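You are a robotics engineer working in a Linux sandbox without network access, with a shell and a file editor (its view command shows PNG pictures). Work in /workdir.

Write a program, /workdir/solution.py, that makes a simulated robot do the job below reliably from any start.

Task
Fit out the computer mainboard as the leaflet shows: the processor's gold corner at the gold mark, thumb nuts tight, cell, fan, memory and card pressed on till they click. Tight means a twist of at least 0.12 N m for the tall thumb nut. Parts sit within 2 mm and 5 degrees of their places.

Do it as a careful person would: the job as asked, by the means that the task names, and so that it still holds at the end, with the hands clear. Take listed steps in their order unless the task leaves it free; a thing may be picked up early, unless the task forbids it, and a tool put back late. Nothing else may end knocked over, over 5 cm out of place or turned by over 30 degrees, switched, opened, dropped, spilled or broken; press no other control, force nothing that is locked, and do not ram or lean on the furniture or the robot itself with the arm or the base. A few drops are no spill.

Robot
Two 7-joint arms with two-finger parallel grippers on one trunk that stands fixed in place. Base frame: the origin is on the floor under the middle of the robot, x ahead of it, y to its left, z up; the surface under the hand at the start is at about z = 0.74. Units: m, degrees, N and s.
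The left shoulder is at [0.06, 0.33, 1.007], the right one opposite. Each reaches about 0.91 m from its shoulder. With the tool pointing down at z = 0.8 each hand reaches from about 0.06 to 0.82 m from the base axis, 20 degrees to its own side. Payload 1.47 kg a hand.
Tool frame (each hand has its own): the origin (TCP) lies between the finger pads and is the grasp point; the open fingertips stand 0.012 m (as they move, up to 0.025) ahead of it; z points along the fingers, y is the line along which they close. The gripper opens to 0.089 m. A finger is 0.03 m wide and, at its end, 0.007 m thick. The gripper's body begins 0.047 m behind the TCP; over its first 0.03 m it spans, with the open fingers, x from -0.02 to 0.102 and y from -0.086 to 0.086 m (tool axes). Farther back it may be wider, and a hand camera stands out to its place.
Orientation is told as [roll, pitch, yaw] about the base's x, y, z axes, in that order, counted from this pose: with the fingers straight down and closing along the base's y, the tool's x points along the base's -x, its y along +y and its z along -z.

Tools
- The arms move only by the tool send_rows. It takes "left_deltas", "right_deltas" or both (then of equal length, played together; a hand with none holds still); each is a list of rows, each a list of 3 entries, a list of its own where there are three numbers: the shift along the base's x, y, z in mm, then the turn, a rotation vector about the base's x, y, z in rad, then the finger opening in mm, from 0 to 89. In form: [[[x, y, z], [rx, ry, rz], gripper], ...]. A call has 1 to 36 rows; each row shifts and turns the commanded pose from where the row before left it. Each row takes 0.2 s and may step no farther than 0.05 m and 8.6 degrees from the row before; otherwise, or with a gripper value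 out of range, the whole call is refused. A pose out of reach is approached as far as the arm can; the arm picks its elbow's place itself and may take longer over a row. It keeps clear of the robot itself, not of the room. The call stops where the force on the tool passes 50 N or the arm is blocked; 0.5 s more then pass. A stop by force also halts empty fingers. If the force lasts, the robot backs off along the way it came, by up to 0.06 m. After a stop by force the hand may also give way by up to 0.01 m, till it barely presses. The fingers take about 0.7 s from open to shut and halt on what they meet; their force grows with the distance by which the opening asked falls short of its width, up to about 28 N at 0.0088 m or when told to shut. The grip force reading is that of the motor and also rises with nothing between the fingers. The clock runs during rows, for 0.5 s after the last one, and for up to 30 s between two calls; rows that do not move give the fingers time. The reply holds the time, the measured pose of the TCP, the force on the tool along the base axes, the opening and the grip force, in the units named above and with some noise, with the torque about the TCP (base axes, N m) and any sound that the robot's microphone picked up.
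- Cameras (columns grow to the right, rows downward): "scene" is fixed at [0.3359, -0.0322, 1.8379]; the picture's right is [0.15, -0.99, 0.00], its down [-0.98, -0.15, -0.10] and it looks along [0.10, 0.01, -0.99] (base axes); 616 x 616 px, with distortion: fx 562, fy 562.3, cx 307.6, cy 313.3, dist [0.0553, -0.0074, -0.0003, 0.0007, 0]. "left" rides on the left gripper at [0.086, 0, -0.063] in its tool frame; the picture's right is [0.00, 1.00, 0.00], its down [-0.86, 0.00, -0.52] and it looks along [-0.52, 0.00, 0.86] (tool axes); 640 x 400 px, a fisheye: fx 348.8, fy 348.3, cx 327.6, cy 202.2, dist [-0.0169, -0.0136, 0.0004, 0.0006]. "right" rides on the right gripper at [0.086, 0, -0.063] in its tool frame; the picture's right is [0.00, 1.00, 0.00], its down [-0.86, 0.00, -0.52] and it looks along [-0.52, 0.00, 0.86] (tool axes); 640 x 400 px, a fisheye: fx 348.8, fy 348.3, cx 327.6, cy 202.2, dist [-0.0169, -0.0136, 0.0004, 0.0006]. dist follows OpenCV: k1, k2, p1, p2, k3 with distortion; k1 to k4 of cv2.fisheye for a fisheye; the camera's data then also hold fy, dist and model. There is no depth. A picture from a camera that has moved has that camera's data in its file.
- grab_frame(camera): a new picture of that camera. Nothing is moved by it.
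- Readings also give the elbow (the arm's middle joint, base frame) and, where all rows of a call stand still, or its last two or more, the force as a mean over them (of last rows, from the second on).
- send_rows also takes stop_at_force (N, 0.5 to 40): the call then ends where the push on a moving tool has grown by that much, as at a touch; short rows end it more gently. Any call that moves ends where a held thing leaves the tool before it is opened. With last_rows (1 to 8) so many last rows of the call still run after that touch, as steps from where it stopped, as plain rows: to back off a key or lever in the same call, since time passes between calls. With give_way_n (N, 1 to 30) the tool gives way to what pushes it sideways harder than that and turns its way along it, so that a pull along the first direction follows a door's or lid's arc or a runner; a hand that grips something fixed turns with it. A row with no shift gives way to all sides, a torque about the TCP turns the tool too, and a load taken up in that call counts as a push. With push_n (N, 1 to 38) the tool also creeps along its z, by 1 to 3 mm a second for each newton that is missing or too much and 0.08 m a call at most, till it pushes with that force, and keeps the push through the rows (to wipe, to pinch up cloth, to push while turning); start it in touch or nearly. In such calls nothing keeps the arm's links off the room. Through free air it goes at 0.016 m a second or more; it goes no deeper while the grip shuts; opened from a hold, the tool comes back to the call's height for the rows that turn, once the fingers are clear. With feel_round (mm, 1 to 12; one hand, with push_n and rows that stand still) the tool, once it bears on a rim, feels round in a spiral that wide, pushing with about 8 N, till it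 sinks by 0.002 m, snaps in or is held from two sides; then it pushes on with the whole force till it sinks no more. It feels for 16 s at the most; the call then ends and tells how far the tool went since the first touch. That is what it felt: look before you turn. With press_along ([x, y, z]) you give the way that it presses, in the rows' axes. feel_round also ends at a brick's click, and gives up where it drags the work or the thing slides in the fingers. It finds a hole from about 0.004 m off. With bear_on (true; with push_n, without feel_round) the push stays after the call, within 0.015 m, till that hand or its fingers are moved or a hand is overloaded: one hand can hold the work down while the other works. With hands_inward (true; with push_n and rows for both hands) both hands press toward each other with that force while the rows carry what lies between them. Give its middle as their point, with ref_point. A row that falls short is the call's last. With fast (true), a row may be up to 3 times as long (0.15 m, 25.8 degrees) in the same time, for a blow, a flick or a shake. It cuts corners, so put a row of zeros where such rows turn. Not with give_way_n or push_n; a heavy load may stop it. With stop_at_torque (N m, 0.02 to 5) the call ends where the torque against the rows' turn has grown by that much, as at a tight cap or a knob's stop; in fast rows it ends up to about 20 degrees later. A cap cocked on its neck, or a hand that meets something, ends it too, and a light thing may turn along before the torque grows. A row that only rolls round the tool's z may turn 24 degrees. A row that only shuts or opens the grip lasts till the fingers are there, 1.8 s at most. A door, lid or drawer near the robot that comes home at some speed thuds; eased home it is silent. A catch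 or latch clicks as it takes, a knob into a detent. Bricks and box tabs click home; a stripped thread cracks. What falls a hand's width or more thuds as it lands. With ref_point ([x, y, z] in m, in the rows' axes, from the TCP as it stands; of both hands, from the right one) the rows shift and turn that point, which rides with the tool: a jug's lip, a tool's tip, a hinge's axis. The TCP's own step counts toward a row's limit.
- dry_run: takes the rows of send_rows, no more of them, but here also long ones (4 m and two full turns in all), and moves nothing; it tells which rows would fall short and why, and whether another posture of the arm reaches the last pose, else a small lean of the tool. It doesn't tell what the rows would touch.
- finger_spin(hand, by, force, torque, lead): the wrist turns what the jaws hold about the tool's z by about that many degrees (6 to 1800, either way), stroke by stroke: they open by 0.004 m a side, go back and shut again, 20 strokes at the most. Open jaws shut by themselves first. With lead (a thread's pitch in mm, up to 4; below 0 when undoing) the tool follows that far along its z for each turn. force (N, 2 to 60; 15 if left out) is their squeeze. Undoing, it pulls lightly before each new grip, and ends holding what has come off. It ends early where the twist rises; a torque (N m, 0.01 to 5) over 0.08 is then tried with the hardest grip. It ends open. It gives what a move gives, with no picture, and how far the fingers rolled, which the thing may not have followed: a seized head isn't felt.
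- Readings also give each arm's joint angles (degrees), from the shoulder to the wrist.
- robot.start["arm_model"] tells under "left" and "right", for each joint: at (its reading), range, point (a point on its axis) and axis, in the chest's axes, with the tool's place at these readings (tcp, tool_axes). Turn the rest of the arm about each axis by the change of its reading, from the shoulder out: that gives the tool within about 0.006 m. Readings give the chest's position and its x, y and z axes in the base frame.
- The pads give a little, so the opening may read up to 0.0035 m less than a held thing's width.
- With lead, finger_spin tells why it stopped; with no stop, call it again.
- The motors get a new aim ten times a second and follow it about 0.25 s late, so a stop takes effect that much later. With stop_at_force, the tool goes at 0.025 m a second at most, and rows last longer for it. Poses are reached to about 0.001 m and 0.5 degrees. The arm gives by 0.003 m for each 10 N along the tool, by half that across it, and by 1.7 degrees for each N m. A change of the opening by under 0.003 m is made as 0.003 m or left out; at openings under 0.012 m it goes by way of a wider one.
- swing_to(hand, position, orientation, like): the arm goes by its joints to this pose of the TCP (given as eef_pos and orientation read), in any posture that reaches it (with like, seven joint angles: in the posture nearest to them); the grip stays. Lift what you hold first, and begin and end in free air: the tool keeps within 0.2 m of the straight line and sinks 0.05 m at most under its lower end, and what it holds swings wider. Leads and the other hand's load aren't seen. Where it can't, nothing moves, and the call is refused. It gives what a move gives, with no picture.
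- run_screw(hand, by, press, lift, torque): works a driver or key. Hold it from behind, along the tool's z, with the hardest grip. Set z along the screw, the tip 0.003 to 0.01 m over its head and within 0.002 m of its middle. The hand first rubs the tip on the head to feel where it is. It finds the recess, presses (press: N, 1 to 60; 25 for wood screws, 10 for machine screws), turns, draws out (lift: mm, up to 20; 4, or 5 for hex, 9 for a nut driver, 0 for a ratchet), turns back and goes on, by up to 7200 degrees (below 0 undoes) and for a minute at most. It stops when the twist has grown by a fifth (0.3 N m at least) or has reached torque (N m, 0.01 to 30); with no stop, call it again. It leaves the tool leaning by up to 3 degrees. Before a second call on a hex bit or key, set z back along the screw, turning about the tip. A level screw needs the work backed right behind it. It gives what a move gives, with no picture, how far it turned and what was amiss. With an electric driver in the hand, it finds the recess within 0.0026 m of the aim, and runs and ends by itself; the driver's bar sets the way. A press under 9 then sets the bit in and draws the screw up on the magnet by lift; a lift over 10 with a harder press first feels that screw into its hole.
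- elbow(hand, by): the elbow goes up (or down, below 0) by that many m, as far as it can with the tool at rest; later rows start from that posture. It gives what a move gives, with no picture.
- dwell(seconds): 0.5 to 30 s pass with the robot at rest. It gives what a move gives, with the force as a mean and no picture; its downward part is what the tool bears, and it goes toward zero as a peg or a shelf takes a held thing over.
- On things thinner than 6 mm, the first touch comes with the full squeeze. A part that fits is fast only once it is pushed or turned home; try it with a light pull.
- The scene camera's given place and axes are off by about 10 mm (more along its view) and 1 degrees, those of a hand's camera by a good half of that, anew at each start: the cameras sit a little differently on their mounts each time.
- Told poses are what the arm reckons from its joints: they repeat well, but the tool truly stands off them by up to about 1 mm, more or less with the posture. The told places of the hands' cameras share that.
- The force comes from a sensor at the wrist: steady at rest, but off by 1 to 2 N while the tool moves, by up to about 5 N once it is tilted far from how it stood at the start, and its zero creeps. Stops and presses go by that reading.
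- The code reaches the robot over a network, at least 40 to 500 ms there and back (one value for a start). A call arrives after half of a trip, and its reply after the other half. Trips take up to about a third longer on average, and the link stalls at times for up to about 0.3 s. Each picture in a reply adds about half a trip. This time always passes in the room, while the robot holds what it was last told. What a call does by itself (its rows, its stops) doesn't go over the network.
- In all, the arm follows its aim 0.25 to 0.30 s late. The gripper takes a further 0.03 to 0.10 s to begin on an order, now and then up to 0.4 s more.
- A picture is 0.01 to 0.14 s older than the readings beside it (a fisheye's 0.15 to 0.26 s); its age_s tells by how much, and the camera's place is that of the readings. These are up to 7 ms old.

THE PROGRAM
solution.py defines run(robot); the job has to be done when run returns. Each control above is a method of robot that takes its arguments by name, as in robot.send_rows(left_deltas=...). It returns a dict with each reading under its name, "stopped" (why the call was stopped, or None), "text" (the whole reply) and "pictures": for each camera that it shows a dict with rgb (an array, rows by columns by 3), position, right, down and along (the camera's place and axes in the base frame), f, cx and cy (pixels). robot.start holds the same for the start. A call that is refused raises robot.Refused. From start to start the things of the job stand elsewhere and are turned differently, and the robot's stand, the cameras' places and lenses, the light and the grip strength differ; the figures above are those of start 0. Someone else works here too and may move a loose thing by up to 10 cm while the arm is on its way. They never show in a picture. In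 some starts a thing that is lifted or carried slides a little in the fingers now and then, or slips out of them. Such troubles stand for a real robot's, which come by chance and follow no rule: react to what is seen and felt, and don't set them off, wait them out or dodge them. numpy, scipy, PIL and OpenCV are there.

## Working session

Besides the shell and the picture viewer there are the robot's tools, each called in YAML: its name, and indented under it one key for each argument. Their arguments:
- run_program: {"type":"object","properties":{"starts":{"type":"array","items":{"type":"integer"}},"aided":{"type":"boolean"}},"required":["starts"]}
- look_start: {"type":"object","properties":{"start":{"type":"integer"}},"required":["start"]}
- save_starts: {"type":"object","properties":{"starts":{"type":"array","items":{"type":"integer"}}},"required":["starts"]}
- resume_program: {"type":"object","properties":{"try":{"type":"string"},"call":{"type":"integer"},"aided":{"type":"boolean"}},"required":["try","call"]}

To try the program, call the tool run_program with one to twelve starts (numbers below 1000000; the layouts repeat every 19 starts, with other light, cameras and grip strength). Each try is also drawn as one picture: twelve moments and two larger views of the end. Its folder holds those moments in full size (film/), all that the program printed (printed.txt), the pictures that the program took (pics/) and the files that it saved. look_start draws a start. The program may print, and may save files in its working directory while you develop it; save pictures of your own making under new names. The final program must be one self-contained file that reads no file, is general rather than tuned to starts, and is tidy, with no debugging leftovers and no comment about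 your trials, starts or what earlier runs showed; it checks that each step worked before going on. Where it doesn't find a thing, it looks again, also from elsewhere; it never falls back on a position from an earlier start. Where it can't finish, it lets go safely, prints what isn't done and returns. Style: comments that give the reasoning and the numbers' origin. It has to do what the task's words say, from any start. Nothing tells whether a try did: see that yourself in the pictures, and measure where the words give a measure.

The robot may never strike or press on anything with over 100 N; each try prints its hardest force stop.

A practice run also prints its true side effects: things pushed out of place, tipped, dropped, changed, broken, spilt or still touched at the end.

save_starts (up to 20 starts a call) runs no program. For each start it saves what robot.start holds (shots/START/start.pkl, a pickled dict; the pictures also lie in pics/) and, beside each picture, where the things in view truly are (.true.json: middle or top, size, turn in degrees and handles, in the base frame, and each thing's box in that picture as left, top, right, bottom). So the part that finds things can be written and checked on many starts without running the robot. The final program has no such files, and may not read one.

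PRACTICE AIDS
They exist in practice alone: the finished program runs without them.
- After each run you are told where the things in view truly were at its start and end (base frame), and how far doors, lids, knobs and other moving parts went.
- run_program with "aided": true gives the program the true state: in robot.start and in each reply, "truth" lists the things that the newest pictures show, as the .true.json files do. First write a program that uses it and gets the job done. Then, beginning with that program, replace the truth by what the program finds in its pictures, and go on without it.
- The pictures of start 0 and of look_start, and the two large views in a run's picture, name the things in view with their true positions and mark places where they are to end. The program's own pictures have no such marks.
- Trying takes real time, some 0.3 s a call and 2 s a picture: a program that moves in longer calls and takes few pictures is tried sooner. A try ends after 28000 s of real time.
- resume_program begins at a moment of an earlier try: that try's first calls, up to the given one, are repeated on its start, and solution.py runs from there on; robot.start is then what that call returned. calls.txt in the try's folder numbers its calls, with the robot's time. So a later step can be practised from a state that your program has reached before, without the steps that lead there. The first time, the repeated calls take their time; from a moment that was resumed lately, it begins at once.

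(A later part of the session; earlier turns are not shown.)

```bash
cd /workdir && wc -l src/*.py && cat inject.json && cat src/80_job.py
```

```text
   133 src/10_geometry.py
   320 src/20_vision.py
   137 src/30_models.py
   271 src/40_arm.py
    92 src/45_calibrate.py
   213 src/50_search.py
    91 src/60_grips.py
   236 src/70_plan.py
   635 src/80_job.py
  2128 total
{"p":0,"skip":true,"stage":{"cell":["lift",6.5,9,4],"spacer":["tip",55],"processor":["lift",9,16,6]},"order":[[["processor",1],["cell",1],["spacer",2]]]}


# ---------------------------------------------------------------------------
# The job
# ---------------------------------------------------------------------------


class Seat:
    """Where the parts of a kind go on the board, and four heights of their foot there: clear of
    all that is in the way, low enough to have entered, where it is let go, and at home.
    A part that is pressed home while it is held gets at most this push (N)."""

    def __init__(self, places, clear, entered, release, home, push=0):
        self.places = [np.array(place, float) for place in places]
        self.clear, self.entered, self.release, self.home, self.push = clear, entered, release, home, push


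# In the leaflet's order. The heights come from lowering each part till it touches. The fan clicks
# at about 19 N, a stick at 12 to 19 N and the card at 5 N; from 27 N on, they slide in the fingers.
SEATS = {
    PROCESSOR: Seat([SOCKET], 8, 6.8, 3.1, 3.1),
    CELL: Seat([HOLDER], 8, 6, 2.2, 1),
    SPACER: Seat(STUDS, 28.5, 20, 4, 0),
    SINK: Seat([SOCKET], 24, 12, 7.4, 7.4),
    NUT: Seat(STUDS, 28.5, 22, 18.7, 13.7),
    FAN: Seat([SOCKET], 49, 44.5, 41, 41, push=30),
    STICK: Seat([(x, 21.4) for x in MEMORY_SLOTS], 15, 10.5, 1, 1, push=21),
    CARD: Seat([(-22, CARD_SLOT)], 12, 5, 0.7, 0.7, push=21),
}

# Big and plain things come first, so that they are blanked out when the small ones are sought.
SEARCH_ORDER = LEAFLET, PEG_MAT, CLIP_MAT, STICK, CARD, FAN, SINK, PROCESSOR, NUT, CELL, SPACER
# Small parts are first sought within this distance of the peg mat, on which they are laid out.
NEAR_PEG_MAT = {PROCESSOR: 120, NUT: 270, CELL: 110, SPACER: 280}
CONVINCING = 8  # the least evidence for a find

# Places for the hand cameras that together cover the table. The fingers hide a part of each
# picture, so when something is missing, the table is looked over again from shifted places.
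SURVEY = np.array([(740, 60), (770, 400), (600, 360), (440, 420), (440, 270), (360, 120),
                   (750, -270), (600, -240), (470, -270), (440, -180), (360, -40)])
SURVEY_SHIFTS = np.array([(50, -70), (-60, 70), (0, 0)])
OVER_THE_BOARD = (-25, 75), (-25, -75), (-100, 0)  # from its middle; they look behind all its tall parts
PERCHES = 4, 16, 24, 34, 46, 58, 72  # heights over the table at which a fallen part may come to rest

# Offsets (mm) at which a part is tried in turn; the seats take a part from about 0.7 mm off.
TRIALS = [(0, 0), (0, 0), (0, 0), *circle(0, 0, 0.9, 4), *circle(0, 0, 1.8, 6)]
ATTEMPTS = 16  # for each part

PITCH = 0.8  # mm a turn; the studs are M5


class Unfinished(Exception):
    """The job can't go on."""


class Job:
    def __init__(self, robot):
        self.scene = Scene()
        self.arms = left, right = Arm(robot, 'left'), Arm(robot, 'right')
        left.partner, right.partner = right, left
        self.free = {kind: list(seat.places) for kind, seat in SEATS.items()}  # the places not yet filled
        self.doubted = []  # finds that a closer look didn't bear out
        self.lost = []  # things to be looked for, each where it was last known to be
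        self.upset = set()  # the kinds of which one may have toppled
        self.fumbles = 0  # grips that have failed in a row
        self.board_views = {}  # the board as it looked before the present kind of part was brought to it

    # -- Getting about --------------------------------------------------------

    def room(self, arm, tools):
        """The least room round the hand and its load at each of these poses."""
        obstacles = np.concatenate([self.scene.solids(), arm.partner.solids_at(arm.partner.pose)])
        return gaps(arm.solids_at(np.asarray(tools)), obstacles).min((1, 2))

    def travel(self, arm, goal):
        """Goes up, swings across at the least height that leaves room all the way, and comes down."""
        ways = []
        for z in np.arange(min(arm.pose[2, 3], goal[2, 3], 1080), 1100, 20):
            start = arm.raised(arm.pose, z)
            first, last = arm.chain.solve([start, arm.raised(goal, z)])
            if np.isfinite(last).all():
                path = np.linspace(np.where(np.isnan(first), arm.joints, first), last, 30)
                ways.append((self.room(arm, arm.chain.forward(path)[0]).min(), start, path))
                if ways[-1][0] > 14:
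                    break
        room, start, path = max(ways, key=lambda way: way[0], default=(0, None, None))
        if room > 3 and apart(start, arm.pose)[0] > 1:
            arm.move(start)
        # The robot refuses a swing that strays far from the straight line; a third of it doesn't.
        if room <= 3 or not (arm.swing(path[-1]) or all(map(arm.swing, path[9::10]))):
            raise Setback(f'the {arm.name} arm has no free way')
        arm.move(goal)

    def park(self, arm):
        if apart(arm.pose, arm.parking)[0] > 10:
            self.travel(arm, arm.parking)

    def look_down(self, x, y, z=1000.0, arm=None):
        """A picture from over this place, or from as near as the arm on that side gets."""
        arm = arm or self.arms[bool(y < 0)]
        self.park(arm.partner)
        arm.jaws = 20.0  # at this opening the fingers hide the least
        # Farther to the right, the forearm would come near the wall beside the table.
        self.travel(arm, arm.raised(overhead(np.clip(x, 330, 780), np.clip(y, -300, 560), z), 0))
        return arm.look()

    def looks(self, places, z=1000.0, arm=None):
        """Pictures from over those of these places that can be got to, each under its place's number."""
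        views = {}
        for number, place in enumerate(places):
            with contextlib.suppress(Setback):
                views[number] = self.look_down(*place, z, arm)
        return views

    # -- Calibrating ----------------------------------------------------------

    def calibrate(self, arm):
        """Finds the board, and from it how the camera really sits on this hand."""
        side = 1 if arm.name == 'left' else -1
        for x, y in (560, 30 + 40 * side), (660, 30 + 40 * side), (620, 30 - 60 * side), (520, 30 + 160 * side):
            with contextlib.suppress(Setback):
                if self.calibrate_from(arm, self.look_down(x, y, 1080, arm)):
                    return
        raise Unfinished('the mainboard was not found')

    def calibrate_from(self, arm, overview):
        board = board_in(overview)
        if board is None:
            return False
        views, sightings = [overview], [(overview.tool, inv(overview.pose) @ board)]
        arm.camera.mount, board = hand_and_eye(sightings, levelled(board))
        self.scene.board = levelled(board)
        # Turning the tool tells where the camera sits, and shifting it tells how it is turned.
        for yaw, aside in (45, 35), (130, -35), (-130, 35), (-45, -35):
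            out = board[:2, 3] + (-25, aside) - arm.chain.shoulder[:2]
            place = arm.chain.shoulder[:2] + out * min(1, 660 / norm(out))
            with contextlib.suppress(Setback):
                self.travel(arm, shift(*place, TABLE_Z + TRAY + 95) @ hand(np.degrees(np.arctan2(out[1], out[0])) + yaw))
            view = arm.look()
            seen = board_near(view, board, 24)
            if seen is not None:
                views.append(view)
                sightings.append((view.tool, inv(view.pose) @ seen))
                arm.camera.mount, board = hand_and_eye(sightings, board)
        if len(views) < 4:
            return False
        # The pictures tell heights to only about 2 mm; a touch tells them far better.
        too_high = self.touch_table(arm, bare_spots(views, board)) - TABLE_Z
        board, agreement = polish(arm.camera, views, shift(z=too_high) @ levelled(board))
        if agreement > 0.6:
            arm.camera.balance = arm.camera.balance * colour_balance(views, board)
            arm.count_heights_from(too_high)
            self.scene.board = levelled(board)
        return agreement > 0.6

    def touch_table(self, arm, spots):
        """The table's height as this arm reads it."""
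        for spot in spots[:30:6]:
            arm.jaws = 0.0
            touching = shift(*spot) @ hand(0) @ shift(z=-tip_z(0))
            self.travel(arm, shift(z=60) @ touching)
            if not arm.steer(shift(z=5) @ touching, pace=3, stop_at_force=5):
                arm.send(arm.still(12), push_n=4)
            height = arm.pose[2, 3] - tip_z(0)
            arm.move(shift(z=60) @ touching)
            if abs(height - TABLE_Z) < 2.5:  # else something lies there; the cell is the thinnest, at 3.2 mm
                return height
        return TABLE_Z

    # -- Keeping track of things ----------------------------------------------

    def missing(self, kind):
        return (len(self.free[kind]) if kind in SEATS else 1) > len(self.scene.loose(kind))

    def note(self, thing):
        """Adds a find to the scene if it is convincing, and tells whether it is."""
        convincing = thing is not None and thing.evidence > CONVINCING
        if convincing:
            self.scene.things.append(self.scene.settle(thing) if thing.kind in SEATS else thing)
        return convincing

    def find(self, kind, views, areas):
        """Finds one more such thing on the table, in the first of these areas that has one."""
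        known = self.scene.known() + [thing for thing in self.doubted if thing.kind is kind]
        rests = kind.fallen if kind in self.upset else kind.rests
        return any(self.note(search(kind, rests, views, self.scene.floor, known, *area)) for area in areas)

    def look_over_board(self):
        return self.looks(self.scene.board[:2, 3] + OVER_THE_BOARD, arm=self.arms[0])

    def find_propped(self, kind, views, known, centre, radius):
        """Finds such a part at whatever height and slant it has come to rest."""
        return self.note(best_of(search(kind, kind.propped, views, level(TABLE_Z + height), known, centre, radius) for height in PERCHES))

    def find_on_board(self, kind):
        """Finds such a part on or beside the board, where it is told from the clutter by being new."""
        views = [view.since(self.board_views[number], TABLE_Z + TRAY)
                 for number, view in self.look_over_board().items() if number in self.board_views]
        known = [thing for thing in self.scene.known() + self.doubted if thing.kind is kind]
        return self.find_propped(kind, views, known, place_of(self.scene.board), 190)

    def survey(self, places):
        """Looks the table over from these places, and finds whatever is missing from the scene."""
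        views = self.looks(places).values()
        board = place_of(self.scene.board)
        for kind in SEARCH_ORDER:
            areas = [(board + (190, 0, 0), 200)] if kind is LEAFLET else [(board, 700)]
            if kind in NEAR_PEG_MAT:
                areas[:0] = [(place_of(mat.pose), NEAR_PEG_MAT[kind] + more)
                             for mat in self.scene.loose(PEG_MAT) for more in (0, 150)]
            while self.missing(kind) and self.find(kind, views, areas):
                pass

    def seek(self, thing):
        """Looks for a thing that is no longer where it was, and may have fallen or rolled away."""
        kind, place = thing.kind, thing.middle
        self.upset.add(kind)
        if self.missing(kind) and norm(place[:2] - self.scene.board[:2, 3]) < 170:
            self.find_on_board(kind)
        if self.missing(kind):
            views = self.looks(place[:2] + [(-20, 50), (-20, -50)], 980).values()
            if not self.find(kind, views, [(place, 60), (place, 150), (place, 260)]):
                known = [thing for thing in self.scene.known() + self.doubted if thing.kind in (kind, MAINBOARD)]
                self.find_propped(kind, views, known, place, 100)

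    def close_ups(self, arm, tool):
        """Pictures from beside this grip and from over it, where the hand then stays."""
        self.park(arm.partner)
        hover = shift(z=HOVER) @ tool
        beside = (tool @ shift(*aside, -70) for aside in ((0, 45), (0, -45), (30, 0), (-30, 0)))
        self.travel(arm, next((pose for pose in beside if arm.reaches(pose)[0] and self.room(arm, [pose])[0] > 10), hover))
        views = [arm.look()]
        arm.move(shift(z=max(0, arm.aim[2, 3] - hover[2, 3])) @ hover, hover)
        return views + [arm.look()]

    def examine(self, arm, thing, tool):
        """Looks closely at the thing that is to be taken with this grip, and returns it as it really lies."""
        kind, views = thing.kind, self.close_ups(arm, tool)
        self.scene.things.remove(thing)
        known, floor, rests = self.scene.known(), self.scene.floor, kind.fallen if thing.rest.flat else kind.rests
        # What lies awkwardly shows differently from each side, so the pictures of it are gathered.
        older = thing.views if thing.looks or thing.rest.flat else []
        if thing.rest.propped:
            alike_ones = [other for other in known if other.kind is kind]
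            seen = search(kind, kind.propped, views, level(thing.foot[2]), alike_ones, thing.foot, CLOSE_BY, thing, older)
        else:
            seen = search(kind, rests, views, floor, known, thing.foot, CLOSE_BY, thing, older)
        lately = share([matches(view, kind.shape, inv(view.pose) @ seen.pose) for view in seen.views[:2]]) if seen else 0
        if lately < 0.6:
            # Someone may have moved it, by 100 mm at the most.
            far = search(kind, rests, views, floor, known, thing.foot, 130)
            moved = far and far.share > max(0.55, lately) and not (seen and alike(far, seen))
            seen = far if moved else seen if lately > 0.8 * kind.share else None
        if not seen:
            self.doubted.append(thing)
            self.lost.append(thing)
            raise Setback(f'the {kind.name} is not where it was')
        seen.looks = thing.looks + 1
        self.scene.things.append(self.scene.settle(seen))
        return seen

    def sight_board(self, arm, view):
        """Brings the board's pose up to date from this picture."""
        bare = view.without(self.scene.fitted() + ([arm.held] if arm.load else []))
        board = levelled(self.scene.board)
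        seen, agreement = refine(BOARD, [bare], board, [5, 5, 0.5, 0.1, 0.1, 3], (10, 6, 4, 3, 2))
        if agreement < 0.4:
            seen = board_near(bare, board, 110)
            if seen is None:
                raise Setback('the mainboard does not show where it was')
        self.scene.board = seen

    def sight_load(self, arm, own, foreign=None):
        """Brings the held thing's pose in the hand up to date, from this hand's picture and perhaps
< truncated lines 287-340 >
...              self.doubted = self.doubted + self.scene.loose(kind) if again == 1 else []
                self.scene.things = [thing for thing in self.scene.things if thing.kind is not kind]
                if kind in self.upset:
                    self.find_on_board(kind)
                if self.missing(kind):
                    self.survey(SURVEY + offset)
            parts = self.scene.loose(kind)
            best = self.easiest(parts)
            if best and self.fumbles < 3:
                return best
            for part in [best[0]] if best else parts:
                if nudge_for(self.scene, self.arms, part):
                    return part, None
            neighbours = [thing for thing in self.scene.things if self.free.get(thing.kind) and thing.kind is not kind
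                          and any(gaps(thing.solids, part.solids).min() < 35 for part in parts)]
            best = best or self.easiest(neighbours, only_aside=True)
            if best:
                return best
        raise Unfinished(f'the {kind.name} lies where neither hand can take it' if parts else f'no {kind.name} was found')

    def nudge(self, thing):
        """Pushes the thing a little way, unless it has first to be looked at closely."""
        arm, arm.jaws, first, last = nudge_for(self.scene, self.arms, thing)
        if not thing.looks:
            self.examine(arm, thing, first)
            return
        self.park(arm.partner)
        self.travel(arm, shift(z=HOVER) @ first)
        self.scene.things.remove(thing)
        self.scene.snags.append(first)
        self.lost.append(thing)
        self.fumbles = 0
        if not arm.steer(first, pace=2, stop_at_force=4):
            arm.steer(last, pace=1.5, stop_at_force=5)
        arm.move(shift(*2 * unit(place_of(first) - place_of(last))) @ arm.pose, shift(z=HOVER) @ arm.pose, pace=10)

    def pick_up(self, thing, plan):
        arm, grip, kind = plan.arm, plan.grip, thing.kind
        arm.jaws = grip.open
        seen = self.examine(arm, thing, plan.start @ grip.pose)
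        part = Thing(kind, kind.aligned(seen.pose, plan.start))
        distance, angle = apart(part.pose, plan.start)
        obstacles = self.scene.solids(but=seen)
        free = np.isfinite(effort(arm, np.array([part.pose @ grip.pose]), gripper(grip.open, grip.width), obstacles)[0])
        if not free and distance < min(seen.looks, 3) and angle < 8 * min(seen.looks, 2):
            part.pose = plan.start  # in a tight place, the planned grip is as good as the picture
        elif not free or distance > 8 or angle > 15:
            self.fumbles += seen.looks > 2
            raise Setback(f'the {kind.name} lies otherwise than it seemed')
        self.scene.things.remove(seen)
        tool = part.pose @ grip.pose
        blocked = arm.steer(shift(z=HOVER - 10) @ tool) or arm.steer(shift(z=8) @ tool, pace=3, stop_at_force=5)
        if not blocked and arm.steer(shift(z=-1.5 * grip.feel) @ tool, pace=0.6, stop_at_force=3):
            blocked = arm.pose[2, 3] > tool[2, 3] + 3
            arm.move(shift(z=0.5) @ arm.pose)
        # No part weighs more than 2 N, so one that holds the hand back is caught on something.
        if blocked or not arm.take_hold(part, grip) or arm.move(shift(z=20) @ arm.aim, pace=4, stop_at_force=10):
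            arm.release(grip.open)
            arm.move(shift(z=HOVER) @ tool)
            self.scene.snags.append(tool)
            self.lost.append(seen)
            self.fumbles += 1
            raise Setback(f'the fingers did not get hold of the {kind.name}')
        self.fumbles = 0
        arm.move(shift(z=HOVER - 20) @ arm.aim)

    def hand_over(self, giver, hold, given, taken):
        kind, taker = giver.load.kind, giver.partner
        self.travel(giver, given @ inv(giver.load.pose))
        self.sight_load(giver, giver.look())
        taker.jaws = hold.open
        tool = kind.aligned(giver.held.pose, taken) @ hold.pose
        self.travel(taker, tool @ shift(z=-80))
        taker.move(tool @ shift(z=-30))
        part = Thing(kind, kind.aligned(self.sight_load(giver, giver.look(), taker.look()), taken))
        tool = part.pose @ hold.pose
        taker.steer(tool @ shift(z=-20))
        if taker.steer(tool, pace=1.5, stop_at_force=5) or not taker.take_hold(part, hold):
            taker.set_jaws(hold.open)
            raise Setback(f'the {taker.name} hand did not get hold of the {kind.name}')
        giver.release(giver.grip.open)
        giver.move(giver.aim @ shift(z=-30), pace=10)
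        self.sight_load(taker, taker.look(), giver.look())
        giver.move(giver.aim @ shift(z=-50))
        self.park(giver)

    def put_down(self, arm, goal):
        """Lays the held thing on the table at this pose."""
        self.park(arm.partner)
        self.travel(arm, shift(z=HOVER) @ goal @ inv(arm.load.pose))
        self.sight_load(arm, arm.look())
        tool = goal @ inv(arm.load.pose)
        if not arm.steer(shift(z=8) @ tool, pace=3, stop_at_force=5):
            arm.steer(shift(z=-4) @ tool, pace=0.7, stop_at_force=3)
        self.lost.append(arm.held)  # it may yet roll or topple
        arm.leave(arm.grip.open)

    # -- Fitting a part -------------------------------------------------------

    def insert(self, arm, place):
        """Lowers the held part into its seat, given as a pose on the board, and lets go."""
        kind = arm.load.kind
        seat = SEATS[kind]

        def tool(height, offset=(0, 0)):
            return self.scene.board @ shift(*offset, height - place[2, 3]) @ place @ inv(arm.load.pose)

        def foot():
            return (inv(self.scene.board) @ arm.held.pose)[2, 3]

        def sight():
            view = arm.look()
            self.sight_board(arm, view)
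            self.sight_load(arm, view)

        doubtful = kind is STICK  # it is so long that a degree of tilt, which one camera misses, jams it
        for trial, offset in enumerate(TRIALS):
            if doubtful:
                self.show_load(arm)
                if trial and self.room_for_hand(arm, tool(seat.release)) < -1.5:
                    raise Setback(f'the {kind.name} has slid too far in the fingers')
            if doubtful or not trial:
                self.travel(arm, tool(seat.clear + 25))
                sight()
            arm.move(tool(seat.clear + 12))
            arm.steer(tool(seat.clear + 7))
            sight()
            arm.steer(tool(seat.clear + 3, offset))
            arm.steer(tool(seat.clear, offset))
            arm.steer(tool((seat.entered if seat.push else seat.release) - 1, offset), pace=0.7, stop_at_force=4)
            entered = foot() < seat.entered
            if entered and (not seat.push or arm.press(seat.push)):
                arm.leave(arm.grip.release)
                return
            arm.move(shift(z=seat.clear + 3 - foot()) @ arm.pose, pace=3)
            doubtful = entered or trial % 4 == 1
        raise Setback(f'the {kind.name} does not go in')

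    def room_for_hand(self, arm, tool):
        return gaps(solids(tool, gripper(arm.opening)), self.scene.solids()).min()

    def press_cell(self, arm, home):
        """The fingers that hold the cell would land on its holder, so it is pressed with their tips."""
        ways = choices([arm], CELL, [self.scene.board @ home], FINGERTIPS, self.scene.solids(), snags=self.scene.snags)
        if not ways:
            return False
        (_, grip), (_, cell) = min(ways.items(), key=lambda way: way[1][0])
        arm.jaws = 0.0
        self.travel(arm, shift(z=20) @ cell @ grip.pose)
        arm.steer(shift(z=4) @ cell @ grip.pose, pace=3, stop_at_force=5)
        clicked = arm.press(36)  # it clicks at about 20 N
        arm.move(shift(z=HOVER) @ cell @ grip.pose)
        if not clicked:
            self.scene.snags.append(cell @ grip.pose)
        return clicked

    def stroke_for(self, nut):
        """The arm and the tool's poses, 7.5 degrees apart and clockwise, for the best stroke at this nut."""
        best = np.inf, None, None, None
        turns = np.array([turn(z=-angle) for angle in np.arange(0, 360, 7.5)])
        for arm, grip in itertools.product(self.arms, (grip for grip in GRIPS[NUT] if grip.use == FIT)):
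            tools = nut @ turns @ grip.pose
            cost = effort(arm, tools, gripper(grip.open, grip.width), self.scene.solids())
            for first, count in itertools.product(range(len(turns)), (29, 23, 17, 13, 9, 6)):
                run = (first + np.arange(count)) % len(turns)
                total = cost[run].max() + grip.cost + 60 / count + (arm.pose[2, 3] > 950)
                if total < best[0]:
                    best = total, arm, grip, tools[run]
        if best[1] is None:
            raise Unfinished('neither hand can turn the thumb nut')
        return best[1:]

    def tighten(self, home):
        """Runs the nut down its stud and tightens it. The fingers stay at the height of its home."""
        arm, grip, tools = self.stroke_for(self.scene.board @ home)
        self.park(arm.partner)
        arm.jaws = grip.open
        before = self.scene.board
        self.travel(arm, shift(z=30) @ tools[0])
        self.sight_board(arm, arm.look())
        tools = self.scene.board @ inv(before) @ tools
        arm.steer(shift(z=19) @ tools[0])
        try:
            return not arm.steer(tools[0], pace=1.5, stop_at_force=5) and self.run_down(arm, grip, tools)
        finally:
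            arm.release(grip.open)
            arm.move(shift(z=HOVER) @ arm.pose)

    def run_down(self, arm, grip, tools):
        """Turns the nut stroke by stroke, and tells whether the twist has stopped three in a row."""
        upright = tools[0, 2, 2] < -0.999
        turned, stops = 0.0, 0
        while turned < 9 * 360:  # its 5 mm take a little over 6 turns
            arm.set_jaws(grip.shut)
            if abs(arm.opening - grip.width) > 3.5:
                return False
            # The twist is asked with a margin, and slowly, as the arm follows its stop 0.25 s late.
            pace = 3 if stops else 7.5 if not upright else 22.5 if turned < 5 * 360 else 15
            angle = min(7.5 * (len(tools) - 1), 35 * pace)
            start, axis = arm.pose, arm.aim if upright else arm.aim @ inv(grip.pose) @ shift(z=40)
            sinking = angle / 360 * PITCH
            stopped = arm.orbit(axis, -angle, -sinking, int(np.ceil(angle / pace)), stop_at_torque=0.2 if stops else 0.1)
            stops = stops + 1 if stopped else 0
            if stops == 3:
                return True
            if stopped:
                angle = (yaw_of(start) - yaw_of(arm.pose) + 20) % 360 - 20
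            turned += angle
            arm.set_jaws(grip.open)
            arm.orbit(arm.aim if upright else axis, angle, sinking, int(np.ceil(abs(angle) / (22.5 if upright else 7.5) + 1e-3)))
            if stopped or apart(arm.pose, tools[0])[0] > 1.2:
                arm.steer(tools[0])
        return False

    def shows_at_home(self, arm, kind, home):
        """Whether the part shows at home, from where the hand is or else from above."""
        x, y, _ = place_of(self.scene.board @ home)
        for look in arm.look, lambda: self.look_down(x - 30, y, 960, arm):
            with contextlib.suppress(Setback):
                view = look()
                self.sight_board(arm, view)
                wanted = self.scene.board @ home
                pose, agreement = refine(kind.shape, [view], wanted, [1.5, 1.5, 1, 1, 1, 2])
                distance, angle = apart(kind.aligned(pose, wanted), wanted)
                if agreement > 0.4 and distance < 2 and angle < 5:
                    return True
        return False

    def secure(self, arm, kind, home):
        """Does what is left to do to a part that has been let go in its seat, and tells whether it
        is fast there. A click or the twist tells that; otherwise a picture has to."""
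        for _ in range(3):
            with contextlib.suppress(Setback):
                if SEATS[kind].push or kind is CELL and self.press_cell(arm, home) or kind is NUT and self.tighten(home):
                    return True
        return self.shows_at_home(arm, kind, home)

    def attempt(self, kind):
        """Fits one more part of this kind and says so, or, if none lies well for that, shifts one."""
        thing, plan = self.choose(kind)
        if not plan:
            self.nudge(thing)
            return False
        self.pick_up(thing, plan)
        arm, place = plan.arm, inv(self.scene.board) @ plan.goal
        if plan.handover:
            self.hand_over(arm, *plan.handover)
            arm = arm.partner
        if not plan.final:
            self.put_down(arm, plan.goal)
            return False
        self.insert(arm, place)
        home = shift(z=SEATS[kind].home - place[2, 3]) @ place
        if not self.secure(arm, kind, home):
            self.lost.append(Thing(kind, self.scene.board @ home))
            raise Setback(f'the {kind.name} has not stayed in its place')
        self.scene.mounted.append((kind, home))
        self.free[kind] = [free for free in self.free[kind] if norm(free - place[:2, 3]) > 3]
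        return True

    def free_hands(self):
        """Draws the hands apart, and lays down what they hold."""
        if apart(*(arm.pose for arm in self.arms))[0] < 150:
            for arm in sorted(self.arms, key=lambda arm: bool(arm.load)):
                arm.move(arm.pose @ shift(z=-60), pace=15)
        for arm in self.arms:
            if arm.load:
                self.put_down(arm, resting_place(self.scene, arm))

    def fit(self, kind):
        """Fits one more part of this kind, whatever goes wrong on the way."""
        for _ in range(ATTEMPTS):
            try:
                self.free_hands()
                while self.lost:
                    self.seek(self.lost.pop())
                if self.attempt(kind):
                    return
            except Setback as setback:
                print(f'{setback}; trying again')
                if isinstance(setback, Slipped):
                    self.lost.append(setback.thing)
        raise Unfinished(f'the {kind.name} could not be fitted')

    def work(self):
        for arm in reversed(self.arms):
            self.calibrate(arm)
        self.survey(SURVEY)
        for kind in SEATS:
            self.board_views = self.look_over_board()
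            while self.free[kind]:
                self.fit(kind)

    def withdraw(self):
        for arm in 2 * self.arms:  # twice, as one arm may bar the other's way
            with contextlib.suppress(Setback):
                self.free_hands()
                self.park(arm)


def run(robot):
    job = Job(robot)
    try:
        job.work()
    except Unfinished as reason:
        undone = ', '.join(f'{len(free)} x {kind.name}' for kind, free in job.free.items() if free)
        print(f'Stopped, as {reason}. Not done: {undone}')
    job.withdraw()
```

```bash
cd /workdir && cat src/60_grips.py
```

```text
# ---------------------------------------------------------------------------
# Ways to hold the parts
# ---------------------------------------------------------------------------


def gripper(opening, width=None):
    """The hand as boxes in the tool's frame, for all openings between these two."""
    width = opening if width is None else width
    tip, inner, outer = max(tip_z(opening), tip_z(width)), width / 2, opening / 2
    finger = [box(-16, 16, inner, outer + 7, tip - 6, tip), box(-16, 16, inner, outer + 14, tip - 48, tip - 6),
              box(-20, 20, inner, outer + 45, -65, -25)]
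    body = [box(-20, 20, -52, 52, -65, -47), box(-38, 38, -52, 52, -130, -65), box(30, 106, -22, 22, -130, -47),
            box(-45, 45, -45, 45, -290, -130)]
    return finger + [opposite(b) for b in finger] + body


# What a grip is good for: fitting the part, offering it to the other hand, or only shifting it.
# A makeshift holds less of the part, and is for getting it out of a tight place.
FIT, OFFER, SHIFT, MAKESHIFT = range(4)


class Grip:
    """The tool's pose in a part's frame. The jaws come in open by the play beyond the part's
    width. With feel, the fingertips go down till they touch, as there is little to take."""

    def __init__(self, pose, width, play, use, cost, feel):
        self.pose, self.width, self.play, self.use, self.cost, self.feel = pose, width, play, use, cost, feel
        self.open, self.release = width + play, width + min(play, 7)
        self.shut = max(width - 10, 0)  # 8.8 mm short of the width gives the full force


def pinches(frame, yaws, leans, width, rise, play=12, use=FIT, cost=0.0, feel=False):
    """Grips from above the frame, with the lowest corner of the pads at the height of its origin.
    Leaning lengthens the arm's reach, but the pads then overlap the part, which rises above their
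    corner, only in a wedge. That wedge's centre is put over the origin."""
    for yaw, lean in itertools.product(yaws, leans):
        ahead = np.clip(rise / 3 / np.tan(np.radians(lean + 1e-3)), 4, 15)
        before, after = frame @ turn(z=yaw), shift(x=-ahead) @ hand(0, lean) @ shift(15, 0, -tip_z(width))
        yield Grip(before @ after, width, play, use, cost + lean / 6, feel)
        for aside in (0,) if lean else (0, -7, 7, -12, 12):
            pose = before @ shift(aside, 0, min(0.3 * rise, 2.5)) @ after
            yield Grip(pose, width, min(play, 6), MAKESHIFT, cost + lean / 6 + abs(aside) / 9, feel)


LEANS = 0, 8, 16, 24, 32, 40
ALONG_X, ALONG_Y, ALL_ROUND = (0, 180), (90, 270), (0, 90, 180, 270)
ON_SIDE, OTHER_SIDE, CARD_FACE, CARD_BACK = turn(y=-90), turn(y=90), turn(x=-90), turn(x=90)
GRIPS = {
    # By its lid, with the fingertips on the green rim, so that they stay clear of the socket.
    # Where its edges stand free, it can be taken by them, from either side.
    PROCESSOR: [*pinches(shift(z=1.7), ALL_ROUND, LEANS[:3], 30.2, 2.7, play=4, feel=True),
                *pinches(shift(z=-2.5), ALL_ROUND, LEANS[:2], 37.5, 6, use=SHIFT),
                *pinches(over(3.3), ALL_ROUND, LEANS[:2], 37.5, 6, use=OFFER)],
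    # The cell shoots out of the fingers unless they reach down to its foot. Two hands can hold its
    # rim at once if one of them uses only a corner of its pads. A leaning cell is taken across.
    CELL: [*pinches(shift(z=0.7), [0], LEANS[:2], 20, 2.7, feel=True), *pinches(shift(z=0.3), [0], LEANS[2:5], 20, 2.7, use=SHIFT, feel=True),
           *pinches(shift(3, 0, -2.5), [0], LEANS[4:], 20, 2.7, use=SHIFT), *pinches(over(2.7), [0], LEANS[:1], 20, 2.7, use=OFFER),
           *(grip for slant in range(30, 91, 15) for grip in pinches(shift(z=1.6) @ turn(y=-slant) @ shift(z=-3.5), ALONG_X, [0], 20, 5, use=SHIFT))],
    # A toppled spacer is offered at the very edge of the pads, which leaves its other end free.
    SPACER: [*pinches(shift(z=5), [0], LEANS, 12, 7), *pinches(shift(z=8), [0], LEANS[:2], 12, 4, play=6, cost=4),
             *(grip for grip in pinches(shift(z=-10.5) @ ON_SIDE @ shift(z=-4), ALONG_X, LEANS[:1], 12, 10, 10, OFFER) if grip.use == OFFER),
             *pinches(shift(z=6) @ ON_SIDE @ shift(z=-4), ALL_ROUND, LEANS, 12, 10, 10, SHIFT)],
    SINK: [*pinches(shift(z=16), (0, 90), LEANS[:4], 55.5, 17, play=14)],
    # The knob is taken above the heat sink's pins. A lying nut is taken by its shaft, or failing
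    # that by its knob or end to end, to be laid down at a better place.
    NUT: [*pinches(shift(z=35.5), [0], LEANS[:4], 17.7, 9.5, play=8.5),
          *pinches(shift(z=10) @ ON_SIDE @ shift(z=-3.8), ALONG_X, LEANS, 9.8, 8.7, 16, OFFER, feel=True),
          *pinches(shift(z=16) @ ON_SIDE @ shift(z=-3.8), ALONG_X, LEANS, 9.8, 8.7, 12, OFFER, 1, feel=True),
          *pinches(over(18), [0], LEANS[:4], 9.8, 18, 16, OFFER),
          *pinches(shift(z=39) @ ON_SIDE @ shift(z=-4), ALONG_X, LEANS, 17.7, 12, 12, SHIFT),
          *pinches(shift(z=22.5) @ ON_SIDE @ shift(z=-2.5), ALONG_Y, LEANS, 45, 7, 14, SHIFT)],
    FAN: [*pinches(shift(z=3), [0], LEANS[:4], 55.8, 12, play=16),
          *(grip for frame in (over(12), shift(z=7.5) @ ON_SIDE @ shift(z=6)) for grip in pinches(frame, ALONG_X, LEANS[:3], 55.8, 12, 16, OFFER))],
    # Only the thin ends of the fingers fit between two sticks on the board. A stick that lies
    # flat is taken by its edges, near an end so as to leave its middle to the other hand.
    STICK: [*pinches(shift(z=25), ALONG_Y, range(0, 33, 4), 6.8, 8.5, play=14),
            *pinches(shift(z=28), ALONG_Y, range(0, 33, 4), 6.8, 5.5, play=14, cost=0.5),
            *(grip for side in (ON_SIDE, OTHER_SIDE) for y, use in ((-42, OFFER), (42, OFFER), (0, SHIFT))
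              for grip in pinches(shift(0, y, 16.75) @ side @ shift(z=-2.4), ALONG_Y, LEANS[:3], 33.5, 5.8, 12, use, feel=True))],
    # The card is fitted by its cooler and picked up by its port or, face down, by its edges.
    CARD: [*pinches(shift(8.3, 3.85, 35), ALONG_X, LEANS[:3], 9.3, 13, play=16),
           *pinches(shift(-47.6, 2.8, 30.6) @ CARD_FACE, ALONG_Y, LEANS[:4], 19.4, 11, 12, OFFER),
           *pinches(shift(-39, 4, 30.6) @ CARD_FACE, ALONG_X, LEANS[:1], 17.1, 9, 12, OFFER, 2),
           *pinches(shift(8.3, 3, 34.2) @ CARD_FACE, ALONG_X, LEANS[:4], 27.9, 5.5, 12, SHIFT),
           *pinches(shift(8.3, 3.2, 34.2) @ CARD_FACE, ALONG_Y, LEANS[:4], 35.8, 5.3, 10, SHIFT),
           *pinches(shift(-38, 4.5, 26.2) @ CARD_BACK, ALONG_X, LEANS[:1], 52.4, 5, 14, OFFER)],
}
# The shut fingers, set on top of the cell.
FINGERTIPS = [grip for grip in pinches(shift(z=3.2), [0], LEANS[:3], 0, 0.1, play=0) if grip.use == FIT]
```

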